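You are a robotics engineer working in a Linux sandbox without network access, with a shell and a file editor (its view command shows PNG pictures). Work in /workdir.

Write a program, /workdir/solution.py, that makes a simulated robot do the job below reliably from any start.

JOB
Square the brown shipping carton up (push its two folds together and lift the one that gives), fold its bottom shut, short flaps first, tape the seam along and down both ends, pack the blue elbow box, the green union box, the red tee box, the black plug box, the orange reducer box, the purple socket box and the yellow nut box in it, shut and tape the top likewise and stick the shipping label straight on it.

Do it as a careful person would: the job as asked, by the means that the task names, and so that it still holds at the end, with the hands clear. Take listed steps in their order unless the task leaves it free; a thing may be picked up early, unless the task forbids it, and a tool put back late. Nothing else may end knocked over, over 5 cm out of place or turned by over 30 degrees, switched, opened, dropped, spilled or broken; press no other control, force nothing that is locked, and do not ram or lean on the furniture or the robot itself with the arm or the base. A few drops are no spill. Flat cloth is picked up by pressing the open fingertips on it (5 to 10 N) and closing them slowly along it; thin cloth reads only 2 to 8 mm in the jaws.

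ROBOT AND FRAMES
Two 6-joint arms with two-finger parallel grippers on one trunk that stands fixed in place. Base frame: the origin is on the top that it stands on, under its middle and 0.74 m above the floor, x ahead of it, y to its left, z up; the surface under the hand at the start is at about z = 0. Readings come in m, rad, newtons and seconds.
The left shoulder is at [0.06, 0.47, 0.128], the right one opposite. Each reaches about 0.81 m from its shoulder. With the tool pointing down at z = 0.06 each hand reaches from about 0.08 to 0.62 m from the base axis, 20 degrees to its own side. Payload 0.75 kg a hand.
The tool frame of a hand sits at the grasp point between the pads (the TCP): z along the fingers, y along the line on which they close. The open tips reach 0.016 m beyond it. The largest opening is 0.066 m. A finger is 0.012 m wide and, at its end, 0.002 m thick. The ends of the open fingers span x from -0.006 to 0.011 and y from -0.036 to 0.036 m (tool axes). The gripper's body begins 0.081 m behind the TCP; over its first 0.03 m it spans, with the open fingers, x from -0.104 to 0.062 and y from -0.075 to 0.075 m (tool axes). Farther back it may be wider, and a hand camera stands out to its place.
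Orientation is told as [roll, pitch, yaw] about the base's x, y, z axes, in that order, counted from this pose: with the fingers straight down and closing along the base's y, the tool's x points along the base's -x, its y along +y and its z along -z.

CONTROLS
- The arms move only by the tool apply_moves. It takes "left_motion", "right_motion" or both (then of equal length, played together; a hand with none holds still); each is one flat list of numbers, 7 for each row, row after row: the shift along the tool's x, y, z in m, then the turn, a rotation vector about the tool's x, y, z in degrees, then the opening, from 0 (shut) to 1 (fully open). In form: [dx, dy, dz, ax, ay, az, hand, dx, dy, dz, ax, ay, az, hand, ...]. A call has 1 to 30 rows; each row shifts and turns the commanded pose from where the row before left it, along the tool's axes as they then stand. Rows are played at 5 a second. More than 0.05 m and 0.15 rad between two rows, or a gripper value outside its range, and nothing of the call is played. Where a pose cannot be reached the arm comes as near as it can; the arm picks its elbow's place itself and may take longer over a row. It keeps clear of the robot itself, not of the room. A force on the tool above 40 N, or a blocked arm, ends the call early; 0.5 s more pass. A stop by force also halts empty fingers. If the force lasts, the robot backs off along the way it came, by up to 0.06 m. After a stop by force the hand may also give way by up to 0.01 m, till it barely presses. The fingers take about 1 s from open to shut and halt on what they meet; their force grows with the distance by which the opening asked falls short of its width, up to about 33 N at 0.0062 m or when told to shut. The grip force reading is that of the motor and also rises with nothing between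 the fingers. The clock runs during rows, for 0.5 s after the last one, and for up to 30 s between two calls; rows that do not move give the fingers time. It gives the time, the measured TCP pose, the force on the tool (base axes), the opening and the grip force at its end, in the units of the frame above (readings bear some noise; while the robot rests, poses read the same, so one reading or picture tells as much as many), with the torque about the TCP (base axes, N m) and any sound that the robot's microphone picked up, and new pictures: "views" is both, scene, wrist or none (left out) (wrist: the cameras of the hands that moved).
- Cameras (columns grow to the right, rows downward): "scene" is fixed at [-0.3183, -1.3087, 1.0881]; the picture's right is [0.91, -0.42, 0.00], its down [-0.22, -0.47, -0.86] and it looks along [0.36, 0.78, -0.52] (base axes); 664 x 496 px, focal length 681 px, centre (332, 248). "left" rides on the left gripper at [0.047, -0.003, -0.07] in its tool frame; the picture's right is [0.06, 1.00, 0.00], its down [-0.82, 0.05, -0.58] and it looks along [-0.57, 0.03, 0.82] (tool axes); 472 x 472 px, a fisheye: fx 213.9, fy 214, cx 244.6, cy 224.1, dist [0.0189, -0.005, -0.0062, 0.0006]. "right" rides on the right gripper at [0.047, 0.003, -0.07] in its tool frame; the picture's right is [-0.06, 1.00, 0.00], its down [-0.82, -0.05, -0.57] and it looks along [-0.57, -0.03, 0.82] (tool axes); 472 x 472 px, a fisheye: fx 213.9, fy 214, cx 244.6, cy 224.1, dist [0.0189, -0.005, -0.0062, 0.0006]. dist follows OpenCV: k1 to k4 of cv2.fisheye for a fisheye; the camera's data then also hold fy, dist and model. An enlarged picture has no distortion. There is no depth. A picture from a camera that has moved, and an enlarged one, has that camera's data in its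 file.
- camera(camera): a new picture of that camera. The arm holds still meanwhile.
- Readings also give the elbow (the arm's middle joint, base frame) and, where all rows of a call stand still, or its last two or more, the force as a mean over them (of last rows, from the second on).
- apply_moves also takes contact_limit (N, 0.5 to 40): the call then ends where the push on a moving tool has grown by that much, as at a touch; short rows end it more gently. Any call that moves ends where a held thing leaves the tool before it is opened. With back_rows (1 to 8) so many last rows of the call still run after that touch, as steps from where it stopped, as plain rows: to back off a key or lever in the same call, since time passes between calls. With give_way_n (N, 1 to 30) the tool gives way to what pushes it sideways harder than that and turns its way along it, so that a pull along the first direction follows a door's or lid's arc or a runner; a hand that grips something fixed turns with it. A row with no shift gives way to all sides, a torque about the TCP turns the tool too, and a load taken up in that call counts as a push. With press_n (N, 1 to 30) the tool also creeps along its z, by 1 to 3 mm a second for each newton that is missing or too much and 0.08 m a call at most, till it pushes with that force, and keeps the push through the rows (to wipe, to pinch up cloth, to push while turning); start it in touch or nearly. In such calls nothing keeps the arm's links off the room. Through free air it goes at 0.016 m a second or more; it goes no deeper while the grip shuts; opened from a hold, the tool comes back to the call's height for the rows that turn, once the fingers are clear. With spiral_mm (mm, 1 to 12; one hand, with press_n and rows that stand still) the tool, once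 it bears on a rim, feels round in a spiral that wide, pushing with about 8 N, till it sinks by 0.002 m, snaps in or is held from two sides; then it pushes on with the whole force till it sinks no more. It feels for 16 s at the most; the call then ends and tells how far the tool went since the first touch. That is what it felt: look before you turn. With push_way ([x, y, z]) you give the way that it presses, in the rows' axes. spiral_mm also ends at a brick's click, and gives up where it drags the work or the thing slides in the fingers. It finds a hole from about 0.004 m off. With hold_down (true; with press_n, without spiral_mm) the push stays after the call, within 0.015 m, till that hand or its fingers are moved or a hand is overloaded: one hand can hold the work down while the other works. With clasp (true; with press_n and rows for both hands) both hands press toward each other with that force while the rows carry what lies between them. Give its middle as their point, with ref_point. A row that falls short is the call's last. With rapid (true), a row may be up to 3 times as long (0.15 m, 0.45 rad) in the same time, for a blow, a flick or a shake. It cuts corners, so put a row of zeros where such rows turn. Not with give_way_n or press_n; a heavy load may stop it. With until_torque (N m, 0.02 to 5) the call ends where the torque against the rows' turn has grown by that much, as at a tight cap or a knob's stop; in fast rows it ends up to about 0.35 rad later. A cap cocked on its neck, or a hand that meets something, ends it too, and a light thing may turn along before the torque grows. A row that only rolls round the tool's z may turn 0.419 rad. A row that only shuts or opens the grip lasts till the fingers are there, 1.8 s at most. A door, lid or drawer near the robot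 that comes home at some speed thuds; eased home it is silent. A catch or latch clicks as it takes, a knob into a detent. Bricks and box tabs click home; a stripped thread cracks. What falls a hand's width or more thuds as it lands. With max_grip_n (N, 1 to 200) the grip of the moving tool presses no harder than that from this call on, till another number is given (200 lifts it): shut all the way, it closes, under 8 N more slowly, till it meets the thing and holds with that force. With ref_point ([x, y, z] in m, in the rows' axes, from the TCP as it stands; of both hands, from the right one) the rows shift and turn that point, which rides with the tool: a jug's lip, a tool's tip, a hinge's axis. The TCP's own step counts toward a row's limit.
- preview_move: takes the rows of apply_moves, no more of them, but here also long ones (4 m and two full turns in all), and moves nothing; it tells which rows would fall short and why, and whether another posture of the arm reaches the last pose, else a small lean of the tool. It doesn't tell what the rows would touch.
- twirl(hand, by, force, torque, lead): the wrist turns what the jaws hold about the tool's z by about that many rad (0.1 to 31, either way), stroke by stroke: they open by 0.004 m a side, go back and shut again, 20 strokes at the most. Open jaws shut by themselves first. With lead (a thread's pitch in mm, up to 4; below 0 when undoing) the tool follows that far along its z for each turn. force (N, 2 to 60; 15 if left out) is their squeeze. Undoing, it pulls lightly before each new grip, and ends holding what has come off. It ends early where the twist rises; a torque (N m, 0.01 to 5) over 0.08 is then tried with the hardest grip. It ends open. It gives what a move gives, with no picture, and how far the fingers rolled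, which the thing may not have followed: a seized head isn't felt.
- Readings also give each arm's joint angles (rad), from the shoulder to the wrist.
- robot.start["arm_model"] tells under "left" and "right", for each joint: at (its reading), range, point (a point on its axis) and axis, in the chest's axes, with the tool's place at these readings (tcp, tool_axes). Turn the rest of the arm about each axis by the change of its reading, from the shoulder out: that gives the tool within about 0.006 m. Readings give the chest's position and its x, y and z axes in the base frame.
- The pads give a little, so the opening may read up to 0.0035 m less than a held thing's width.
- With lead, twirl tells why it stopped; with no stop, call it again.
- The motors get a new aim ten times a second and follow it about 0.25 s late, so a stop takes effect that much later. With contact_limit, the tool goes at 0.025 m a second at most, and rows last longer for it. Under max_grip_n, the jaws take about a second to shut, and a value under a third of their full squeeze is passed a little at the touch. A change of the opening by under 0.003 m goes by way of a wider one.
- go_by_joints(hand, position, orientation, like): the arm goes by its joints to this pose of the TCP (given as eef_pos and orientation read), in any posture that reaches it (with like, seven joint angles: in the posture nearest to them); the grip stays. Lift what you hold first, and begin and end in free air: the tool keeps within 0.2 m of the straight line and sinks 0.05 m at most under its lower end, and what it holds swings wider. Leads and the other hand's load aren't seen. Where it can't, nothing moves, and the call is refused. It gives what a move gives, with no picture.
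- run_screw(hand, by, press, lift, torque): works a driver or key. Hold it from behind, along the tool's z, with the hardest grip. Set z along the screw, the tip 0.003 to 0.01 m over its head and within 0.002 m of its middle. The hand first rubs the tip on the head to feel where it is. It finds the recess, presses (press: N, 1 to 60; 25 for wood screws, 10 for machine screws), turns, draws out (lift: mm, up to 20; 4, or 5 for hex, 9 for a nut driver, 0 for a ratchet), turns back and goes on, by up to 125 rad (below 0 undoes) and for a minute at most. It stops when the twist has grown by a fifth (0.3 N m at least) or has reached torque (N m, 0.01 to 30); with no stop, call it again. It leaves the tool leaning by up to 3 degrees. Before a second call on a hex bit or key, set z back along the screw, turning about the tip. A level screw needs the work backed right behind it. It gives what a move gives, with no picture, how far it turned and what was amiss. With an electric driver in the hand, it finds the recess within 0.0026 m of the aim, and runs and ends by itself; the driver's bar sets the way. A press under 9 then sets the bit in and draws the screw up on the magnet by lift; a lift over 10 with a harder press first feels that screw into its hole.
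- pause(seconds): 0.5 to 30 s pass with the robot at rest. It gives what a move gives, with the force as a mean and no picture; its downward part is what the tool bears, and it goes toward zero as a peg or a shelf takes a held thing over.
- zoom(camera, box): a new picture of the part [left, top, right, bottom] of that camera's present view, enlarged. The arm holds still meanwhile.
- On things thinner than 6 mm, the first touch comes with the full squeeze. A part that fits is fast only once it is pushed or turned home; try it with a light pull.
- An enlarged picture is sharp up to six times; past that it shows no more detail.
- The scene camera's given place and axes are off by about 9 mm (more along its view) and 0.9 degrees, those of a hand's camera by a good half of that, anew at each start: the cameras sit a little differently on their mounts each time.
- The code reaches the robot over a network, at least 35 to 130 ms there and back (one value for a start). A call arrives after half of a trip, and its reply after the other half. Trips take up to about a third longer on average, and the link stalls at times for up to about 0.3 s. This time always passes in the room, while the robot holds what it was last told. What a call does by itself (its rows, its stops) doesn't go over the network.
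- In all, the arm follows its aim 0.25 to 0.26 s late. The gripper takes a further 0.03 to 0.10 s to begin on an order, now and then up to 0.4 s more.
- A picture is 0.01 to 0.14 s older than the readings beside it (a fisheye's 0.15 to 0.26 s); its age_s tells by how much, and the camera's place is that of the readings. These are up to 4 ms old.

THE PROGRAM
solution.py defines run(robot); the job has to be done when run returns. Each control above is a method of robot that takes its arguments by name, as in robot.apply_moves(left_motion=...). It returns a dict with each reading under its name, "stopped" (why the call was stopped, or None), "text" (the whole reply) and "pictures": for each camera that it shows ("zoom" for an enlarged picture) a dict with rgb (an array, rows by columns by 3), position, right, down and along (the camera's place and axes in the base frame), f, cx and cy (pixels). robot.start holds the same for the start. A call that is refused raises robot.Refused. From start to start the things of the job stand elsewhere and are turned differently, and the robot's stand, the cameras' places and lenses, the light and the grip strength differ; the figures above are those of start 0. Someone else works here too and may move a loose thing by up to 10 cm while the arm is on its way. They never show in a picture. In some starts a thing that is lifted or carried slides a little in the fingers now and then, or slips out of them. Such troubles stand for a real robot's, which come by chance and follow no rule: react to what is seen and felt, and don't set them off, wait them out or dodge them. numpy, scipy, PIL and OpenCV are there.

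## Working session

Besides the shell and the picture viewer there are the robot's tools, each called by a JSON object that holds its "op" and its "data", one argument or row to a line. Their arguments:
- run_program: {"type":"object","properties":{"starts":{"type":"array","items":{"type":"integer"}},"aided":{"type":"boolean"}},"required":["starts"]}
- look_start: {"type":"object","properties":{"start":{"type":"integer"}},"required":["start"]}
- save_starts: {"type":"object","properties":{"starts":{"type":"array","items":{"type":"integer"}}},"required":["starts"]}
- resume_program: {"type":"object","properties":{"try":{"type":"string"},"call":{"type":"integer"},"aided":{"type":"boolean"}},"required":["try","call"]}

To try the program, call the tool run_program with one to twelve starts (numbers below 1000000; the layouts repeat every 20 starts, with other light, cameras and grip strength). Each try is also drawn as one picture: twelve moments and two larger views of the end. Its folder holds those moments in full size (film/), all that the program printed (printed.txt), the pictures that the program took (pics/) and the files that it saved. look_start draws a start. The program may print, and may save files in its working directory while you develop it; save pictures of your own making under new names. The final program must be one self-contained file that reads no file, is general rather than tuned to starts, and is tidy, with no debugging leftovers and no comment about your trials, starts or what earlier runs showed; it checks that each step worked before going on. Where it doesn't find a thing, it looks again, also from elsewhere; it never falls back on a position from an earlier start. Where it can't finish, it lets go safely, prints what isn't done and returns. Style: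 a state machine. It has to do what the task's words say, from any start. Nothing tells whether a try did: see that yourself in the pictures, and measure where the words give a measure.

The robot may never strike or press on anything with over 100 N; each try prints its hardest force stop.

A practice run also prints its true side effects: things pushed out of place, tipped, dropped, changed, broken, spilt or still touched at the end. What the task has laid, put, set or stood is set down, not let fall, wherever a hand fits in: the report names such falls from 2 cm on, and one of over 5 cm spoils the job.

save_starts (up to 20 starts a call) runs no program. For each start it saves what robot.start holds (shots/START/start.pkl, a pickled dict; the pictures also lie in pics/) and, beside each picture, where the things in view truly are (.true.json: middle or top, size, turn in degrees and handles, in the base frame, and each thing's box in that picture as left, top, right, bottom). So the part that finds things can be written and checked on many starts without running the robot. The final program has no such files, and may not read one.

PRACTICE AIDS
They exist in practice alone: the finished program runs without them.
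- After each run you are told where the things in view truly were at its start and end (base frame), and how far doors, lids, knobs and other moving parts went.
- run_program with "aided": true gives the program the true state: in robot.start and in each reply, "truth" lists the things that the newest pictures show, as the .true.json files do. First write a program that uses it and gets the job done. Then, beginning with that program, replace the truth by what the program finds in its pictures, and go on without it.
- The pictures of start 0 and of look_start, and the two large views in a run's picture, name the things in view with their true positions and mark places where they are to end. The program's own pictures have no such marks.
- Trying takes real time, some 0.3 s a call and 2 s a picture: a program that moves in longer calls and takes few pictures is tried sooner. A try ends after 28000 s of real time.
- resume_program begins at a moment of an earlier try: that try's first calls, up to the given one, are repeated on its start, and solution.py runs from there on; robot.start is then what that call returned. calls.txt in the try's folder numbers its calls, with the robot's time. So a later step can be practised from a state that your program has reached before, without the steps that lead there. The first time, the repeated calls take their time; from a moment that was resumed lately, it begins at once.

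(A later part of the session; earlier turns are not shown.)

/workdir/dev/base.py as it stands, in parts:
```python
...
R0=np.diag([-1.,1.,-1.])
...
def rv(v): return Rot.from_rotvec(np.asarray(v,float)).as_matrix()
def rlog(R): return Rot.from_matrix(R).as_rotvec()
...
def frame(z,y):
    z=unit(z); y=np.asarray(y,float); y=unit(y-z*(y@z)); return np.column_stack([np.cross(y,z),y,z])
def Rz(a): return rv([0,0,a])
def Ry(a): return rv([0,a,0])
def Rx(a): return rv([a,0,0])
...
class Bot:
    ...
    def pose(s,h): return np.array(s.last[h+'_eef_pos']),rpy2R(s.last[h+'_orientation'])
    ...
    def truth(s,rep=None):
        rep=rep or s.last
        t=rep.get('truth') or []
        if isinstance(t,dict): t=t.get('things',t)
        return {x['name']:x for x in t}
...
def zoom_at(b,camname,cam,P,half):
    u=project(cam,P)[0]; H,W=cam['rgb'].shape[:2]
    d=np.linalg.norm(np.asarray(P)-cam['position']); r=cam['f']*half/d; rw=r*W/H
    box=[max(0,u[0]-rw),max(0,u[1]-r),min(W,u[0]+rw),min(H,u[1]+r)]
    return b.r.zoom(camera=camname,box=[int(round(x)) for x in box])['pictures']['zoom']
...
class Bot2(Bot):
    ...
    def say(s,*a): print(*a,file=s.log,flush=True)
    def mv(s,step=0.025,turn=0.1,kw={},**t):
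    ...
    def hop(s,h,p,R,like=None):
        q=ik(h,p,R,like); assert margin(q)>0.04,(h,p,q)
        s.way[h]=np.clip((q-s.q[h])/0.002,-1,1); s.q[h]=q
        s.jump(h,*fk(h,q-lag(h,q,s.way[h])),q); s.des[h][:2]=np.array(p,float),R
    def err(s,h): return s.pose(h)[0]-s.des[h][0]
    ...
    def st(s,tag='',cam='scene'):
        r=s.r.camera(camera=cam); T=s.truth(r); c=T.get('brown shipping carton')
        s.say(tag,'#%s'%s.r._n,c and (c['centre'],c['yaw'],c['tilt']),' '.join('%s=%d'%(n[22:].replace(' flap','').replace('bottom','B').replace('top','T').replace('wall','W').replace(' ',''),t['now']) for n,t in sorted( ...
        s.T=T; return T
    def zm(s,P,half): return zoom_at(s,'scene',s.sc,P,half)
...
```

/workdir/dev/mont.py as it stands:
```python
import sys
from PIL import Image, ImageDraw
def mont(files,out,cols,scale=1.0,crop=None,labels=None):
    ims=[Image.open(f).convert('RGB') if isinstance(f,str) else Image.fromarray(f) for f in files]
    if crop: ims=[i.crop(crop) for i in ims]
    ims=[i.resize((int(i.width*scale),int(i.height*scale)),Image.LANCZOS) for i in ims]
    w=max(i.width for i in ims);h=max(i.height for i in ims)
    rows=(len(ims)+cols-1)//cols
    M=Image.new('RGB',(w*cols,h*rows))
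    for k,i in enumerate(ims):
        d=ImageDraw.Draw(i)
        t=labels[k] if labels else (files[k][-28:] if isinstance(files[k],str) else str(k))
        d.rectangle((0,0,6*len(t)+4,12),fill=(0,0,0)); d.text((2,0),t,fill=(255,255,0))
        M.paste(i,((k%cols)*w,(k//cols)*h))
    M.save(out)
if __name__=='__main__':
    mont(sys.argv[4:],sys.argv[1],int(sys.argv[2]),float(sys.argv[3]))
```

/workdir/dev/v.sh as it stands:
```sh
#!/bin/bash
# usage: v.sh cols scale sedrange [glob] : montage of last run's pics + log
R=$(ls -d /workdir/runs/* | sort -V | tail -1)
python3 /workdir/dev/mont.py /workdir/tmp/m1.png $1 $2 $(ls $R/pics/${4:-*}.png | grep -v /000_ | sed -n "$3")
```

View /workdir/tmp/m1.png

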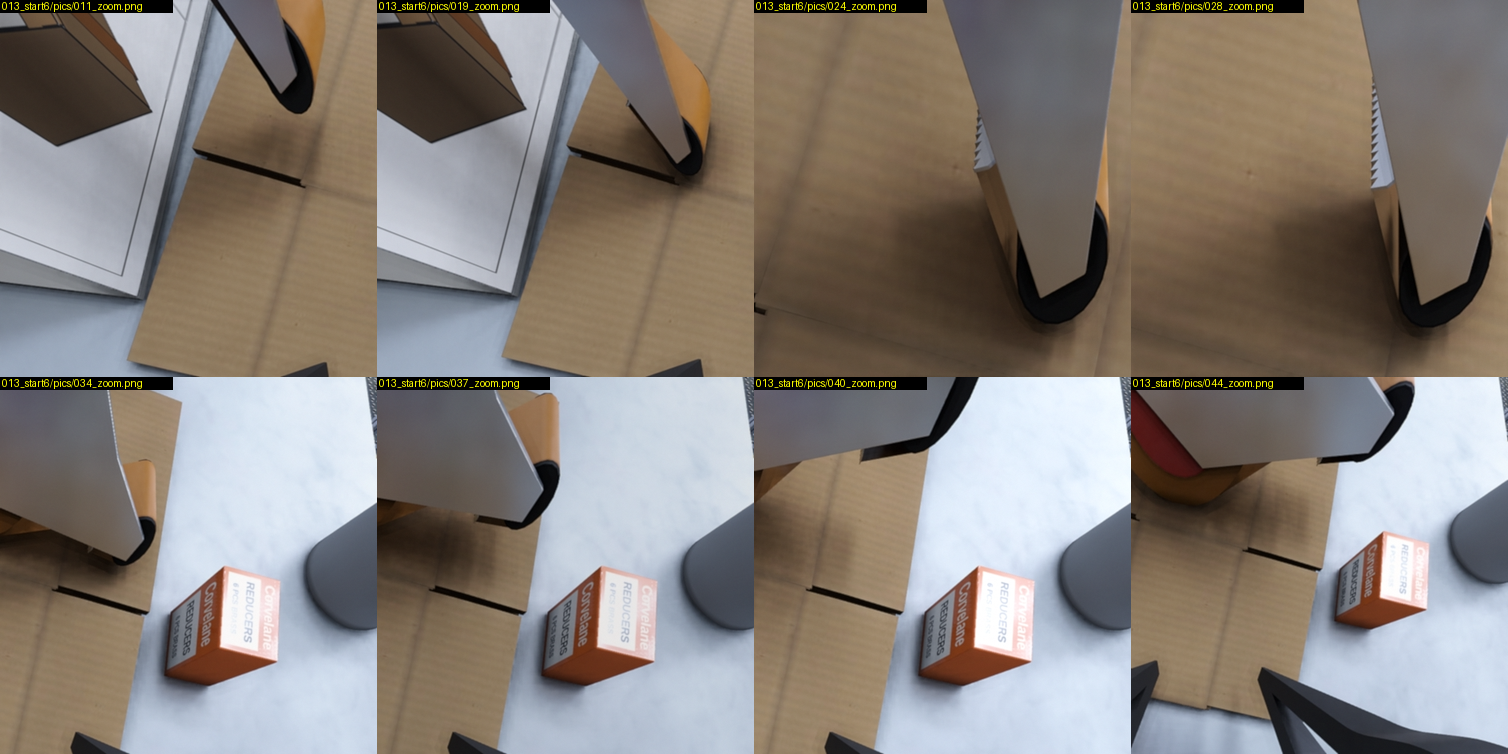

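```bash
cd /workdir
cat > dev/gunlib.py <<'E'
ROLLER=np.array([0.1415,-0.0495,0]); GRIP=np.array([-0.05,-0.017,0])
def gunpose(g,Gexp):
    from scipy.optimize import least_squares
    h=np.array(g['handles'][0])-g['centre']
    def res(w):
        G=rv(w)@Gexp
        ext=np.abs(G[2])@np.array(g['size'])
        return [*((G@[-0.093,-0.017,0]-h)/0.0005),(np.degrees(np.arccos(G[2,2]))-g['tilt'])/0.3,(ext-(g['foot_top_z'][1]-g['foot_top_z'][0]))/0.0005,
            np.hypot(G[0,0],G[1,0])*np.sin(np.arctan2(G[1,0],G[0,0])-g['yaw']*D)/0.005,*(w/0.3)]
    return np.array(g['centre']),rv(least_squares(res,np.zeros(3)).x)@Gexp
class Gun:
    def __init__(s,b): s.b=b; s.Rt=R0.copy(); s.t=R0.T@(ROLLER-GRIP)
    def true(s):
        g=s.b.truth().get('red tape gun'); p,R=s.b.pose('right')
        c,G=gunpose(g,R@s.Rt); return c+G@ROLLER,G
    def learn(s):
        P,G=s.true(); p,R=s.b.pose('right'); s.Rt=R.T@G; s.t=R.T@(P-p)
    def at(s,P,G):
        R=G@s.Rt.T; return (np.asarray(P)-R@s.t,R)
    def log(s,tag,U):
        b=s.b
        try: P,G=s.true(); x=(P.round(4),np.degrees(rlog(G@U.T)).round(1))
        except Exception: x=None
        b.say(tag,'#%d'%b.r._n,x,(b.err('right')*1000).round(),b.last['right_width'],b.last['right_contact_force'],[l for l in b.last['text'].split('\n') if 'sound' in l or 'hear' in l],[n for n in b.truth() if 'tape' in n and 'gun' not in n])
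    def pick(s,yawfix=-5):
        b=s.b; g=b.truth(b.r.camera(camera='scene'))['red tape gun']; G=Rz((g['yaw']+yawfix)*D); c=np.array([*g['centre'][:2],0.029])
        R=G@R0; P=c+Rz(g['yaw']*D)@GRIP
        b.hop('right',P+0.1*Z,R)
        b.mv(right=[(P+0.05*Z,R,0.7),(P,R,0.7),(P,R,0),(P,R,0)])
        b.mv(right=[(P+0.03*Z,R),(P+0.1*Z,Rx(35*D)@Ry(10*D)@R)],step=0.02)
U=np.column_stack([-Z,[1,0,0],[0,-1,0]])
E
cat > dev/e5.py <<'E'
def run(robot):
    b=Bot2(robot); g=Gun(b)
    RL=frame([0,-np.cos(40*D),-np.sin(40*D)],[-1,0,0])
    b.hop('left',np.array([0.32,0.2,0.03]),RL)
    g.pick()
    b.mv(right=[(np.array([0.33,-0.25,0.3]),Rz(-20*D)@U@R0),g.at([0.38,0,0.07],U)]); robot.camera(camera='scene'); g.log('hover',U)
    g.learn(); b.mv(right=[g.at([0.38,0,0.05],U)]); g.log('h',U); g.learn()
    def look(P,half=0.06): zoom_at(b,'left',cam,np.array(P),half)
    cam=robot.camera(camera='left')['pictures']['left']
    def go(x,z,be=0,step=0.005):
        b.mv(right=[g.at([x,0,z],Ry(be*D)@U)],step=step); robot.camera(camera='right') if 0 else None; g.log((x,z,be),U)
    go(0.38,0.03); go(0.38,0.02); go(0.38,0.005); b.last=robot.pause(seconds=1)
    go(0.36,0.005); go(0.32,0.005); look([0.35,0,0.02])
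    go(0.30,0.05); look([0.34,0,0.03])
    go(0.28,0.005); go(0.28,0.005,30); go(0.24,0.005,30); look([0.28,0,0.03])
    go(0.22,0.06,30); look([0.28,0,0.03],0.1)
    b.say(b.last['text']); b.st()
E
cat dev/base.py dev/gunlib.py dev/e5.py > solution.py
```

```text
(no output)
```

{"op": "run_program", "data": {
  "starts": [6],
  "aided": true
}}

```text
start 6: the program ran to its end; ended at 42 s after 25 calls; force stops 0; side effects: oc gun is still touched; picture: runs/014_start6/film.png
truly, at the start (base frame, m): brown shipping carton middle [0.349, 0.099, 0.002], turned -98.0 degrees; blue elbow box middle [0.578, 0.348, 0.018], turned -56.0 degrees; brown shipping carton inside top [0.305, 0.105, 0.079], turned -98.0 degrees; green union box middle [0.316, 0.399, 0.018], turned 119.0 degrees; red tee box middle [0.453, 0.318, 0.018], turned -164.0 degrees; black plug box middle [0.194, 0.311, 0.018], turned -46.0 degrees; orange reducer box middle [0.17, 0.091, 0.018], turned 84.0 degrees; purple socket box middle [0.362, 0.3, 0.018], turned 101.0 degrees; yellow nut box middle [0.232, 0.419, 0.018], turned 61.0 degrees; shipping label middle [0.237, -0.243, 0.075], turned -84.0 degrees; red tape gun middle [0.355, -0.391, 0.029], turned 1.0 degrees; label feeder middle [0.262, -0.24, 0.038], turned -84.0 degrees; orange t-shirt middle [0.23, -0.793, 0.026]; brown shipping carton left bottom flap middle [0.27, 0.146, 0.008], turned to 0.0 degrees (shut 90.0, open 0.0); brown shipping carton left wall middle [0.354, 0.134, 0.008], turned to 2.0 degrees (shut 90.0, open 0.0); brown shipping carton right top flap middle [0.407, -0.096, 0.004], turned to -0.0 degrees (shut 90.0, open 0.0)
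truly, at the end (base frame, m): brown shipping carton middle [0.349, 0.099, 0.002], turned -98.0 degrees; blue elbow box middle [0.578, 0.348, 0.018], turned -56.0 degrees; brown shipping carton inside top [0.305, 0.105, 0.079], turned -98.0 degrees; green union box middle [0.315, 0.4, 0.018], turned 117.0 degrees; red tee box middle [0.453, 0.318, 0.018], turned -164.0 degrees; black plug box middle [0.194, 0.311, 0.018], turned -46.0 degrees; orange reducer box middle [0.17, 0.091, 0.018], turned 84.0 degrees; purple socket box middle [0.362, 0.3, 0.018], turned 101.0 degrees; yellow nut box middle [0.232, 0.419, 0.018], turned 61.0 degrees; shipping label middle [0.237, -0.243, 0.075], turned -84.0 degrees; brown shipping carton left wall middle [0.354, 0.134, 0.008], turned to 2.0 degrees (shut 90.0, open 0.0); brown shipping carton left bottom flap middle [0.27, 0.146, 0.008], turned to 0.0 degrees (shut 90.0, open 0.0); red tape gun middle [0.33, -0.004, 0.145], turned -177.0 degrees; brown shipping carton front bottom flap middle [0.261, 0.112, 0.002], turned to 0.1 degrees (shut 90.0, open 0.0); brown shipping carton left top flap middle [0.438, 0.122, 0.008], turned to 0.0 degrees (shut 90.0, open 0.0); brown shipping carton front top flap middle [0.437, 0.086, 0.002], turned to 0.1 degrees (shut 90.0, open 0.0)
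truly, parts that move: brown shipping carton left bottom flap turns from 90 (shut) to 0 (open) degrees: 0 at the start, 0 to 0 on the way, 0 at the end; brown shipping carton left wall turns from 90 (shut) to 0 (open) degrees: 2 at the start, 2 to 2 on the way, 2 at the end; brown shipping carton right top flap turns from 90 (shut) to 0 (open) degrees: -0 at the start, -0 to -0 on the way, -0 at the end; brown shipping carton front bottom flap turns from 90 (shut) to 0 (open) degrees: 0 at the start, 0 to 0.1 on the way, 0.1 at the end; brown shipping carton left top flap turns from 90 (shut) to 0 (open) degrees: 0 at the start, 0 to 0 on the way, 0 at the end; brown shipping carton front top flap turns from 90 (shut) to 0 (open) degrees: 0 at the start, 0 to 0.1 on the way, 0.1 at the end; brown shipping carton back top flap turns from 90 (shut) to 0 (open) degrees: 0 at the start, 0 to 0 on the way, 0 at the end; brown shipping carton back wall turns from 90 (shut) to 0 (open) degrees: 178 at the start, 178 to 178 on the way, 178 at the end
```

```bash
cd /workdir; head -12 runs/014_start6/log.txt | cut -c1-220; dev/v.sh 4 0.9 '1,20p' '*zoom'
```

```text
hover #8 (array([0.3915, 0.057 , 0.0566]), array([  9.6,  -1.2, -30.7])) [ -1.  -0. -11.] 0.0219 [-11.8, -9.4, -5.1] [] []
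h #9 (array([ 0.3929, -0.0316,  0.0395]), array([-4.1, -0.3, 29.1])) [  1.  -1. -10.] 0.0219 [-20.6, -12.1, -7.3] [] []
(0.38, 0.03, 0) #11 (array([ 0.376 , -0.0069,  0.0244]), array([-0.9, -0.2,  1.8])) [-0.  1. -6.] 0.0219 [14.5, 8.5, -4.9] [] []
(0.38, 0.02, 0) #12 (array([ 0.3739, -0.0047,  0.0247]), array([0. , 0.3, 3.2])) [-0.  1.  4.] 0.0219 [3.1, 0.6, 7.7] [] []
(0.38, 0.005, 0) #13 (array([ 0.3739, -0.0042,  0.0247]), array([0.1, 0.3, 2.8])) [-0.  1. 18.] 0.0219 [5.3, 3.0, 15.9] [] []
(0.36, 0.005, 0) #15 (array([ 0.3562, -0.0053,  0.0243]), array([ 0.1, -0.3,  2.9])) [ 1. -1. 18.] 0.0219 [12.8, 7.5, 6.0] [] []
(0.32, 0.005, 0) #16 (array([ 0.3149, -0.0056,  0.0247]), array([0. , 0.3, 3.1])) [ 1.  0. 18.] 0.0219 [12.3, 6.7, 5.7] [] []
(0.3, 0.05, 0) #18 (array([ 0.2918, -0.0135,  0.0387]), array([-3.1,  1.1,  0. ])) [  0.   1. -14.] 0.0219 [4.2, 2.8, -11.1] [] []
(0.28, 0.005, 0) #20 (array([ 0.272 , -0.0066,  0.0242]), array([-0. ,  1.9,  3.8])) [ 4.  0. 16.] 0.0219 [7.4, 4.5, 14.5] [] []
(0.28, 0.005, 30) #21 (array([ 0.2533, -0.0095,  0.0258]), array([-0.9, 39.3,  2.9])) [-1.  1. -1.] 0.023 [-12.5, -6.8, 2.3] [] []
(0.24, 0.005, 30) #22 (array([ 0.2206, -0.0088,  0.0245]), array([-0.6, 38.3,  1.6])) [ 4. -1.  0.] 0.023 [14.3, 8.2, -4.3] [] []
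(0.22, 0.06, 30) #24 (array([ 0.2146, -0.0099,  0.0485]), array([-0.9, 31.1,  2.7])) [  0.   1. -13.] 0.0217 [12.6, 10.3, -10.1] [] []
```

View /workdir/tmp/m1.png

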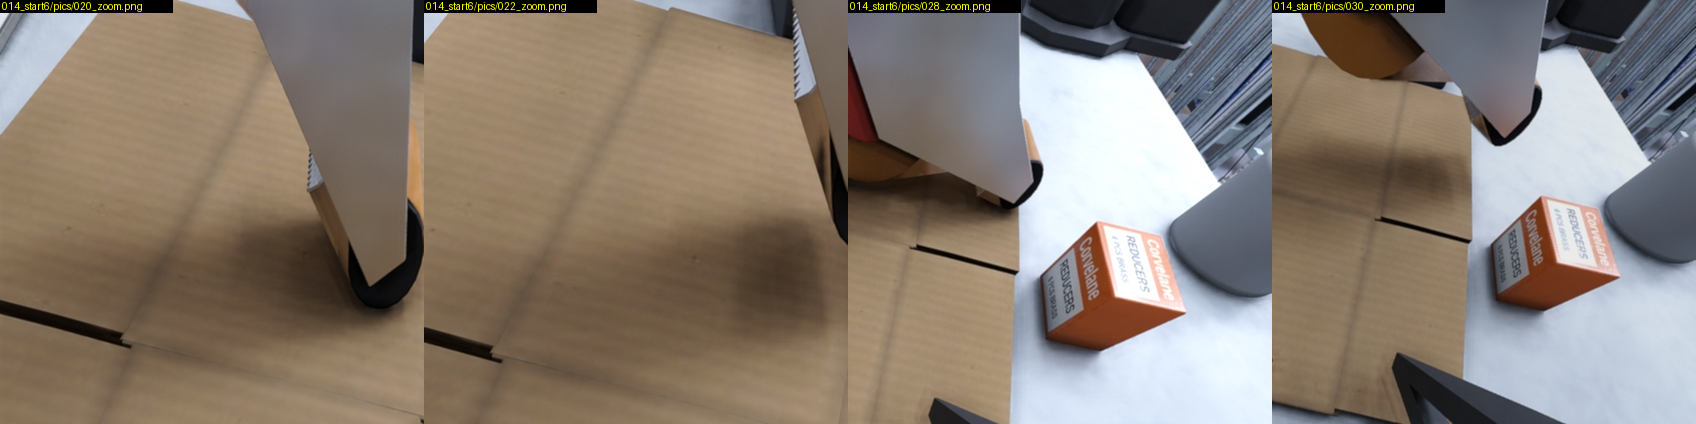

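```bash
cd /workdir; cat > dev/e5.py <<'E'
def run(robot):
    b=Bot2(robot); g=Gun(b)
    RL=frame([0,-np.cos(30*D),-np.sin(30*D)],[-1,0,0])
    b.hop('left',np.array([0.3,0.14,0.09]),RL)
    g.pick()
    b.mv(right=[(np.array([0.33,-0.25,0.33]),Rz(-20*D)@U@R0)])
    def look(P,half=0.06): zoom_at(b,'left',cam,np.array(P),half)
    cam=robot.camera(camera='left')['pictures']['left']
    for P,G in (([0.3,0,0.13],U),([0.3,0,0.13],Rz(30*D)@U),([0.3,0,0.13],Rz(60*D)@U),([0.3,0,0.13],Rz(-35*D)@U),([0.3,0,0.13],Rx(40*D)@U),([0.3,0,0.13],Rx(70*D)@U),([0.3,0,0.13],Rx(55*D)@Rz(40*D)@U),([0.3,0,0.13],Rx(55*D)@Rz(-40*D)@U)):
        try:
            q=(dict(b.q),dict(b.way),dict(b.des)); b.mv(right=[g.at(P,G)]); look(np.array(P)+[0.01,0,0],0.06)
        except RuntimeError as e: b.say(e); b.q,b.way,b.des=q
E
cat dev/base.py dev/gunlib.py dev/e5.py > solution.py
```

```text
(no output)
```

{"op": "run_program", "data": {
  "starts": [6]
}}

```text
start 6: the program crashed; ended at 3 s after 2 calls; force stops 0; side effects: none; picture: runs/015_start6/film.png
truly, at the start (base frame, m): brown shipping carton middle [0.349, 0.099, 0.002], turned -98.0 degrees; blue elbow box middle [0.578, 0.348, 0.018], turned -56.0 degrees; brown shipping carton inside top [0.305, 0.105, 0.079], turned -98.0 degrees; green union box middle [0.316, 0.399, 0.018], turned 119.0 degrees; red tee box middle [0.453, 0.318, 0.018], turned -164.0 degrees; black plug box middle [0.194, 0.311, 0.018], turned -46.0 degrees; orange reducer box middle [0.17, 0.091, 0.018], turned 84.0 degrees; purple socket box middle [0.362, 0.3, 0.018], turned 101.0 degrees; yellow nut box middle [0.232, 0.419, 0.018], turned 61.0 degrees; shipping label middle [0.237, -0.243, 0.075], turned -84.0 degrees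; red tape gun middle [0.355, -0.391, 0.029], turned 1.0 degrees; label feeder middle [0.262, -0.24, 0.038], turned -84.0 degrees; orange t-shirt middle [0.23, -0.793, 0.026]; brown shipping carton left bottom flap middle [0.27, 0.146, 0.008], turned to 0.0 degrees (shut 90.0, open 0.0); brown shipping carton left wall middle [0.354, 0.134, 0.008], turned to 2.0 degrees (shut 90.0, open 0.0); brown shipping carton right top flap middle [0.407, -0.096, 0.004], turned to -0.0 degrees (shut 90.0, open 0.0)
truly, at the end (base frame, m): brown shipping carton middle [0.349, 0.099, 0.002], turned -98.0 degrees; blue elbow box middle [0.578, 0.348, 0.018], turned -56.0 degrees; brown shipping carton inside top [0.305, 0.105, 0.079], turned -98.0 degrees; green union box middle [0.316, 0.399, 0.018], turned 119.0 degrees; red tee box middle [0.453, 0.318, 0.018], turned -164.0 degrees; black plug box middle [0.194, 0.311, 0.018], turned -46.0 degrees; orange reducer box middle [0.17, 0.091, 0.018], turned 84.0 degrees; purple socket box middle [0.362, 0.3, 0.018], turned 101.0 degrees; yellow nut box middle [0.232, 0.419, 0.018], turned 61.0 degrees; shipping label middle [0.237, -0.243, 0.075], turned -84.0 degrees; brown shipping carton left bottom flap middle [0.27, 0.146, 0.008], turned to 0.0 degrees (shut 90.0, open 0.0); brown shipping carton left wall middle [0.354, 0.134, 0.008], turned to 2.0 degrees (shut 90.0, open 0.0); brown shipping carton front bottom flap middle [0.261, 0.112, 0.002], turned to 0.0 degrees (shut 90.0, open 0.0); brown shipping carton left top flap middle [0.438, 0.122, 0.008], turned to 0.0 degrees (shut 90.0, open 0.0); brown shipping carton front top flap middle [0.437, 0.086, 0.002], turned to 0.0 degrees (shut 90.0, open 0.0); red tape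 gun middle [0.355, -0.391, 0.029], turned 1.0 degrees
truly, parts that move: brown shipping carton left bottom flap turns from 90 (shut) to 0 (open) degrees: 0 at the start, 0 to 0 on the way, 0 at the end; brown shipping carton left wall turns from 90 (shut) to 0 (open) degrees: 2 at the start, 2 to 2 on the way, 2 at the end; brown shipping carton right top flap turns from 90 (shut) to 0 (open) degrees: -0 at the start, -0 to -0 on the way, -0 at the end; brown shipping carton front bottom flap turns from 90 (shut) to 0 (open) degrees: 0 at the start, 0 to 0 on the way, 0 at the end; brown shipping carton left top flap turns from 90 (shut) to 0 (open) degrees: 0 at the start, 0 to 0 on the way, 0 at the end; brown shipping carton front top flap turns from 90 (shut) to 0 (open) degrees: 0 at the start, 0 to 0 on the way, 0 at the end
Traceback (most recent call last):
  File "solution.py", line 207, in run
    g.pick()
    ~~~~~~^^
  File "solution.py", line 197, in pick
    b=s.b; g=b.truth(b.r.camera(camera='scene'))['red tape gun']; G=Rz((g['yaw']+yawfix)*D); c=np.array([*g['centre'][:2],0.029])
             ~~~~~~~~~~~~~~~~~~~~~~~~~~~~~~~~~~~^^^^^^^^^^^^^^^^
KeyError: 'red tape gun'
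```

{"op": "run_program", "data": {
  "starts": [6],
  "aided": true
}}

```text
start 6: the program ran to its end; ended at 20 s after 13 calls; force stops 0; side effects: oc gun is still touched; oc gun does not stay where it was left; picture: runs/016_start6/film.png
truly, at the start (base frame, m): brown shipping carton middle [0.349, 0.099, 0.002], turned -98.0 degrees; blue elbow box middle [0.578, 0.348, 0.018], turned -56.0 degrees; brown shipping carton inside top [0.305, 0.105, 0.079], turned -98.0 degrees; green union box middle [0.316, 0.399, 0.018], turned 119.0 degrees; red tee box middle [0.453, 0.318, 0.018], turned -164.0 degrees; black plug box middle [0.194, 0.311, 0.018], turned -46.0 degrees; orange reducer box middle [0.17, 0.091, 0.018], turned 84.0 degrees; purple socket box middle [0.362, 0.3, 0.018], turned 101.0 degrees; yellow nut box middle [0.232, 0.419, 0.018], turned 61.0 degrees; shipping label middle [0.237, -0.243, 0.075], turned -84.0 degrees; red tape gun middle [0.355, -0.391, 0.029], turned 1.0 degrees; label feeder middle [0.262, -0.24, 0.038], turned -84.0 degrees; orange t-shirt middle [0.23, -0.793, 0.026]; brown shipping carton left bottom flap middle [0.27, 0.146, 0.008], turned to 0.0 degrees (shut 90.0, open 0.0); brown shipping carton left wall middle [0.354, 0.134, 0.008], turned to 2.0 degrees (shut 90.0, open 0.0); brown shipping carton right top flap middle [0.407, -0.096, 0.004], turned to -0.0 degrees (shut 90.0, open 0.0)
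truly, at the end (base frame, m): blue elbow box middle [0.578, 0.348, 0.018], turned -56.0 degrees; brown shipping carton inside top [0.305, 0.105, 0.079], turned -98.0 degrees; green union box middle [0.316, 0.399, 0.018], turned 119.0 degrees; red tee box middle [0.453, 0.318, 0.018], turned -164.0 degrees; black plug box middle [0.194, 0.311, 0.018], turned -46.0 degrees; orange reducer box middle [0.17, 0.091, 0.018], turned 84.0 degrees; purple socket box middle [0.362, 0.3, 0.018], turned 101.0 degrees; yellow nut box middle [0.232, 0.419, 0.018], turned 61.0 degrees; shipping label middle [0.237, -0.243, 0.075], turned -84.0 degrees; red tape gun middle [0.342, -0.08, 0.231], turned 87.0 degrees; brown shipping carton left bottom flap middle [0.27, 0.146, 0.008], turned to 0.0 degrees (shut 90.0, open 0.0); brown shipping carton left wall middle [0.354, 0.134, 0.008], turned to 2.0 degrees (shut 90.0, open 0.0); brown shipping carton front bottom flap middle [0.261, 0.112, 0.002], turned to 0.0 degrees (shut 90.0, open 0.0); brown shipping carton left top flap middle [0.438, 0.122, 0.008], turned to 0.0 degrees (shut 90.0, open 0.0); brown shipping carton front top flap middle [0.437, 0.086, 0.002], turned to 0.0 degrees (shut 90.0, open 0.0); brown shipping carton back bottom flap middle [0.24, -0.037, 0.011], turned to 0.0 degrees (shut 90.0, open 0.0)
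truly, parts that move: brown shipping carton left bottom flap turns from 90 (shut) to 0 (open) degrees: 0 at the start, 0 to 0 on the way, 0 at the end; brown shipping carton left wall turns from 90 (shut) to 0 (open) degrees: 2 at the start, 2 to 2 on the way, 2 at the end; brown shipping carton right top flap turns from 90 (shut) to 0 (open) degrees: -0 at the start, -0 to -0 on the way, -0 at the end; brown shipping carton front bottom flap turns from 90 (shut) to 0 (open) degrees: 0 at the start, 0 to 0 on the way, 0 at the end; brown shipping carton left top flap turns from 90 (shut) to 0 (open) degrees: 0 at the start, 0 to 0 on the way, 0 at the end; brown shipping carton front top flap turns from 90 (shut) to 0 (open) degrees: 0 at the start, 0 to 0 on the way, 0 at the end; brown shipping carton back bottom flap turns from 90 (shut) to 0 (open) degrees: 0 at the start, 0 to 0 on the way, 0 at the end
```

```bash
cd /workdir; head -12 runs/016_start6/log.txt | cut -c1-220; dev/v.sh 4 0.9 '1,20p' '*zoom'
```

```text
ik right [0.3162 0.0281 0.3215] None
ik right [ 0.3267 -0.0157  0.3215] [ 1.0309 -0.0402  1.9816  3.0766  0.3713  0.0606]
ik right [ 0.3325 -0.1515  0.2361] [0.6425 0.5849 2.1268 2.5293 2.216  0.4308]
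ik right [ 0.3268 -0.1394  0.2619] [0.5426 0.5984 1.7679 2.0361 2.1903 0.4336]
ik right [ 0.3277 -0.1517  0.243 ] [0.8268 0.3663 2.4084 3.0411 1.957  0.5235]
```

View /workdir/tmp/m1.png

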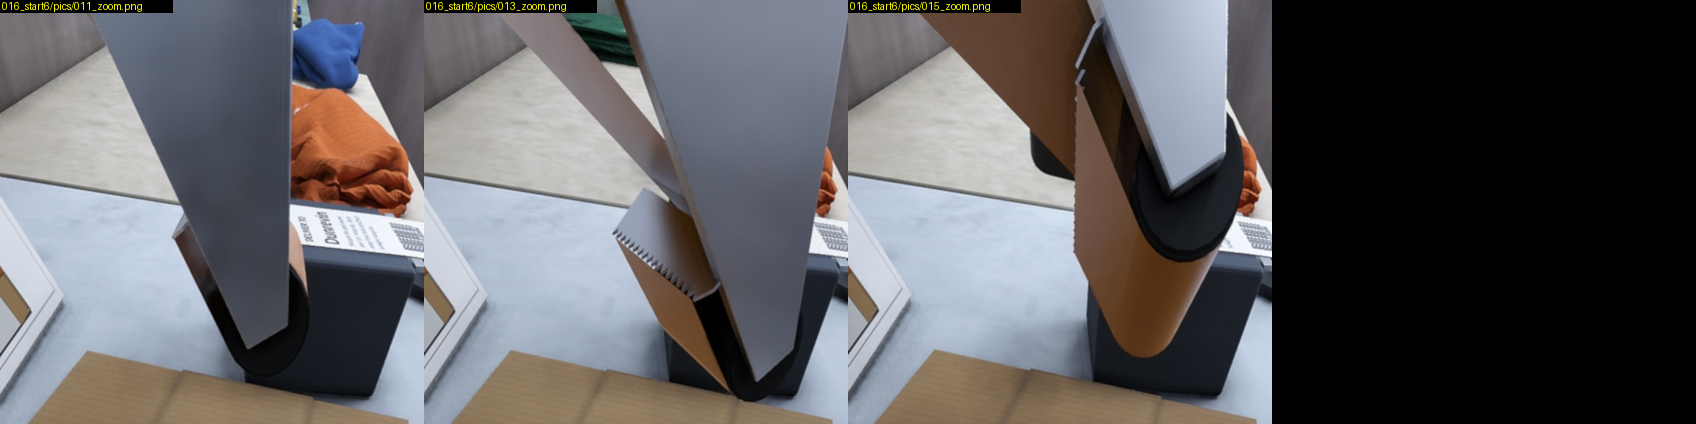

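```bash
cd /workdir; cat > dev/e5.py <<'E'
def run(robot):
    b=Bot2(robot); g=Gun(b)
    g.pick()
    b.mv(right=[(np.array([0.33,-0.25,0.3]),Rz(-20*D)@U@R0),g.at([0.38,0,0.07],U)]); robot.camera(camera='scene')
    g.t=g.t+g.Rt@[0.0,0,0]; fix=Rx(-5*D)
    def go(x,y,z,be=0,step=0.008):
        q=(dict(b.q),dict(b.way),dict(b.des))
        try: b.mv(right=[g.at([x,y,z],fix@Ry(be*D)@U)],step=step); g.log((x,y,z,be),U)
        except RuntimeError as e: b.say(e); b.q,b.way,b.des=q
    def stroke(x0,x1,y,z,be):
        go(x0,y,0.07,be,0.02); go(x0,y,z,be); b.last=robot.pause(seconds=1); go(x1,y,z,be); go(x1,y,0.08,be,0.02); b.zm([(x0+x1)/2,y,0.03],0.12)
    stroke(0.38,0.3,0.0,-0.015,0)
    stroke(0.3,0.38,0.0,0.005,0)
    stroke(0.4,0.32,0.0,0.005,-35)
    stroke(0.38,0.3,0.1,0.0,0)
    stroke(0.2,0.14,-0.08,-0.01,0)
E
cat dev/base.py dev/gunlib.py dev/e5.py > solution.py
```

```text
(no output)
```

{"op": "run_program", "data": {
  "starts": [6],
  "aided": true
}}

```text
start 6: the program ran to its end; ended at 62 s after 36 calls; force stops 0; side effects: oc gun is still touched; picture: runs/017_start6/film.png
truly, at the start (base frame, m): brown shipping carton middle [0.349, 0.099, 0.002], turned -98.0 degrees; blue elbow box middle [0.578, 0.348, 0.018], turned -56.0 degrees; brown shipping carton inside top [0.305, 0.105, 0.079], turned -98.0 degrees; green union box middle [0.316, 0.399, 0.018], turned 119.0 degrees; red tee box middle [0.453, 0.318, 0.018], turned -164.0 degrees; black plug box middle [0.194, 0.311, 0.018], turned -46.0 degrees; orange reducer box middle [0.17, 0.091, 0.018], turned 84.0 degrees; purple socket box middle [0.362, 0.3, 0.018], turned 101.0 degrees; yellow nut box middle [0.232, 0.419, 0.018], turned 61.0 degrees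; shipping label middle [0.237, -0.243, 0.075], turned -84.0 degrees; red tape gun middle [0.355, -0.391, 0.029], turned 1.0 degrees; label feeder middle [0.262, -0.24, 0.038], turned -84.0 degrees; orange t-shirt middle [0.23, -0.793, 0.026]; brown shipping carton left bottom flap middle [0.27, 0.146, 0.008], turned to 0.0 degrees (shut 90.0, open 0.0); brown shipping carton left wall middle [0.354, 0.134, 0.008], turned to 2.0 degrees (shut 90.0, open 0.0); brown shipping carton right top flap middle [0.407, -0.096, 0.004], turned to -0.0 degrees (shut 90.0, open 0.0)
truly, at the end (base frame, m): brown shipping carton middle [0.351, 0.099, 0.002], turned -96.0 degrees; blue elbow box middle [0.578, 0.348, 0.018], turned -56.0 degrees; brown shipping carton inside top [0.307, 0.104, 0.079], turned -96.0 degrees; green union box middle [0.316, 0.399, 0.018], turned 119.0 degrees; red tee box middle [0.453, 0.318, 0.018], turned -164.0 degrees; black plug box middle [0.194, 0.311, 0.018], turned -46.0 degrees; orange reducer box middle [0.17, 0.091, 0.018], turned 84.0 degrees; purple socket box middle [0.362, 0.3, 0.018], turned 101.0 degrees; yellow nut box middle [0.232, 0.419, 0.018], turned 61.0 degrees; shipping label middle [0.237, -0.243, 0.075], turned -84.0 degrees; red tape gun middle [0.182, -0.063, 0.213], turned -59.0 degrees; brown shipping carton back bottom flap middle [0.247, -0.041, 0.011], turned to 0.5 degrees (shut 90.0, open 0.0); brown shipping carton back wall middle [0.336, -0.05, 0.011], turned to 178.0 degrees (shut 90.0, open 0.0); label feeder middle [0.262, -0.24, 0.038], turned -84.0 degrees; brown shipping carton front bottom flap middle [0.263, 0.108, 0.002], turned to 0.1 degrees (shut 90.0, open 0.0); brown shipping carton left bottom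 flap middle [0.27, 0.143, 0.008], turned to 0.0 degrees (shut 90.0, open 0.0)
truly, parts that move: brown shipping carton left bottom flap turns from 90 (shut) to 0 (open) degrees: 0 at the start, 0 to 0 on the way, 0 at the end; brown shipping carton left wall turns from 90 (shut) to 0 (open) degrees: 2 at the start, 2 to 2 on the way, 2 at the end; brown shipping carton right top flap turns from 90 (shut) to 0 (open) degrees: -0 at the start, -0 to -0 on the way, -0 at the end; brown shipping carton right wall turns from 90 (shut) to 0 (open) degrees: 2 at the start, 2 to 2 on the way, 2 at the end; brown shipping carton back wall turns from 90 (shut) to 0 (open) degrees: 178 at the start, 178 to 178 on the way, 178 at the end; brown shipping carton back top flap turns from 90 (shut) to 0 (open) degrees: 0 at the start, 0 to 0 on the way, 0 at the end; brown shipping carton front top flap turns from 90 (shut) to 0 (open) degrees: 0 at the start, 0 to 0.2 on the way, 0.2 at the end; brown shipping carton left top flap turns from 90 (shut) to 0 (open) degrees: 0 at the start, 0 to 0 on the way, 0 at the end
```

```bash
cd /workdir; cat runs/017_start6/log.txt | sed 's/array//g' | cut -c1-220; dev/v.sh 3 0.8 '1,20p' '*zoom'
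```

```text
(0.38, 0.0, 0.07, 0) #8 (([0.3766, 0.0095, 0.0539]), ([-1.3,  0.3,  9.5])) [ -1.  -0. -10.] 0.0216 [-13.4, -10.9, -3.9] [] []
(0.38, 0.0, -0.015, 0) #9 (([0.3857, 0.0248, 0.0241]), ([ 1. , -4.5,  0.9])) [-1.  1. 48.] 0.0216 [3.5, 3.3, 27.9] [] []
(0.3, 0.0, -0.015, 0) #11 (([0.3202, 0.019 , 0.0241]), ([ 0. , -7.8,  0.1])) [ 3. -2. 48.] 0.0216 [11.1, 7.3, 17.8] [] []
(0.3, 0.0, 0.08, 0) #12 (([ 0.3048, -0.0239,  0.0659]), ([-8.7, -0.8, 23.3])) [ -2.   2. -12.] 0.0216 [0.6, -0.1, -12.1] [] []
(0.3, 0.0, 0.07, 0) #14 (([ 0.3056, -0.0275,  0.0602]), ([-9.1, -1.1, 27.1])) [-3.  1. -8.] 0.0216 [0.8, 2.0, 2.6] [] []
(0.3, 0.0, 0.005, 0) #15 (([ 0.3009, -0.0159,  0.0289]), ([-6.6, -0.7, 21.8])) [-1.  2. 26.] 0.0216 [3.5, 3.0, 20.5] [] []
(0.38, 0.0, 0.005, 0) #17 (([0.3331, 0.0031, 0.0251]), ([-5.3, 11.7,  1.2])) [-2.  1. 12.] 0.0247 [-13.0, -7.6, 8.4] [] []
(0.38, 0.0, 0.08, 0) #18 (([0.381 , 0.0107, 0.0593]), ([-2.9, -1.7,  2.4])) [  2.   1. -15.] 0.022 [0.1, 1.2, -12.3] [] []
(0.4, 0.0, 0.07, -35) #20 (([0.3952, 0.0154, 0.0549]), ([ -2.5, -36.3,   5.7])) [ -1.   2. -13.] 0.022 [11.9, 12.7, -7.8] [] []
(0.4, 0.0, 0.005, -35) #21 (([0.411 , 0.028 , 0.0246]), ([  1. , -42.9,   5.3])) [-3.  2. 11.] 0.0217 [2.5, 2.3, 10.2] [] []
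(0.32, 0.0, 0.005, -35) #23 (([0.3365, 0.0248, 0.0253]), ([  0.9, -44.4,   4.8])) [-1.  1.  8.] 0.0217 [7.3, 9.0, -0.6] [] []
(0.32, 0.0, 0.08, -35) #24 (([0.3189, 0.0204, 0.0693]), ([ -0.6, -38.3,   4.4])) [ -2.   2. -12.] 0.0218 [1.2, -0.8, -13.2] [] []
(0.38, 0.1, 0.07, 0) #26 (([0.3774, 0.1074, 0.0551]), ([-2.2,  0.4,  8.2])) [  0.  -0. -12.] 0.0218 [-15.1, -15.0, -6.1] [] []
(0.38, 0.1, 0.0, 0) #27 (([0.3893, 0.1199, 0.0219]), ([ 0. , -4.7,  0.1])) [ 1. -1. 29.] 0.0218 [7.7, 7.2, 17.2] [] []
(0.3, 0.1, 0.0, 0) #29 (([0.3088, 0.1191, 0.0225]), ([-0. , -5.3, -0.2])) [ 0. -2. 29.] 0.0218 [10.0, 11.6, 7.0] [] []
(0.3, 0.1, 0.08, 0) #30 (([0.303 , 0.0851, 0.0638]), ([-6.4, -0.8, 23.8])) [ -2.   3. -15.] 0.0218 [1.2, -0.6, -12.1] [] []
(0.2, -0.08, 0.07, 0) #32 (([ 0.2049, -0.072 ,  0.055 ]), ([-3.9, -3.7,  1.6])) [-1.  3. -9.] 0.0218 [8.0, 11.7, -6.7] [] []
(0.2, -0.08, -0.01, 0) #33 (([ 0.201 , -0.066 ,  0.0218]), ([-1.9, -2.2,  0.4])) [ 3.  1. 35.] 0.0218 [0.8, 1.0, 31.0] [] []
(0.14, -0.08, -0.01, 0) #35 (([ 0.1338, -0.0702,  0.0122]), ([-3. , -0.5, -0.3])) [ 2.  1. 24.] 0.0222 [7.7, 6.8, 12.4] [] []
(0.14, -0.08, 0.08, 0) #36 (([ 0.1407, -0.0977,  0.0721]), ([-7.3, -0.7, 20.8])) [-3.  2. -9.] 0.0216 [1.2, 0.3, -13.4] [] []
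```

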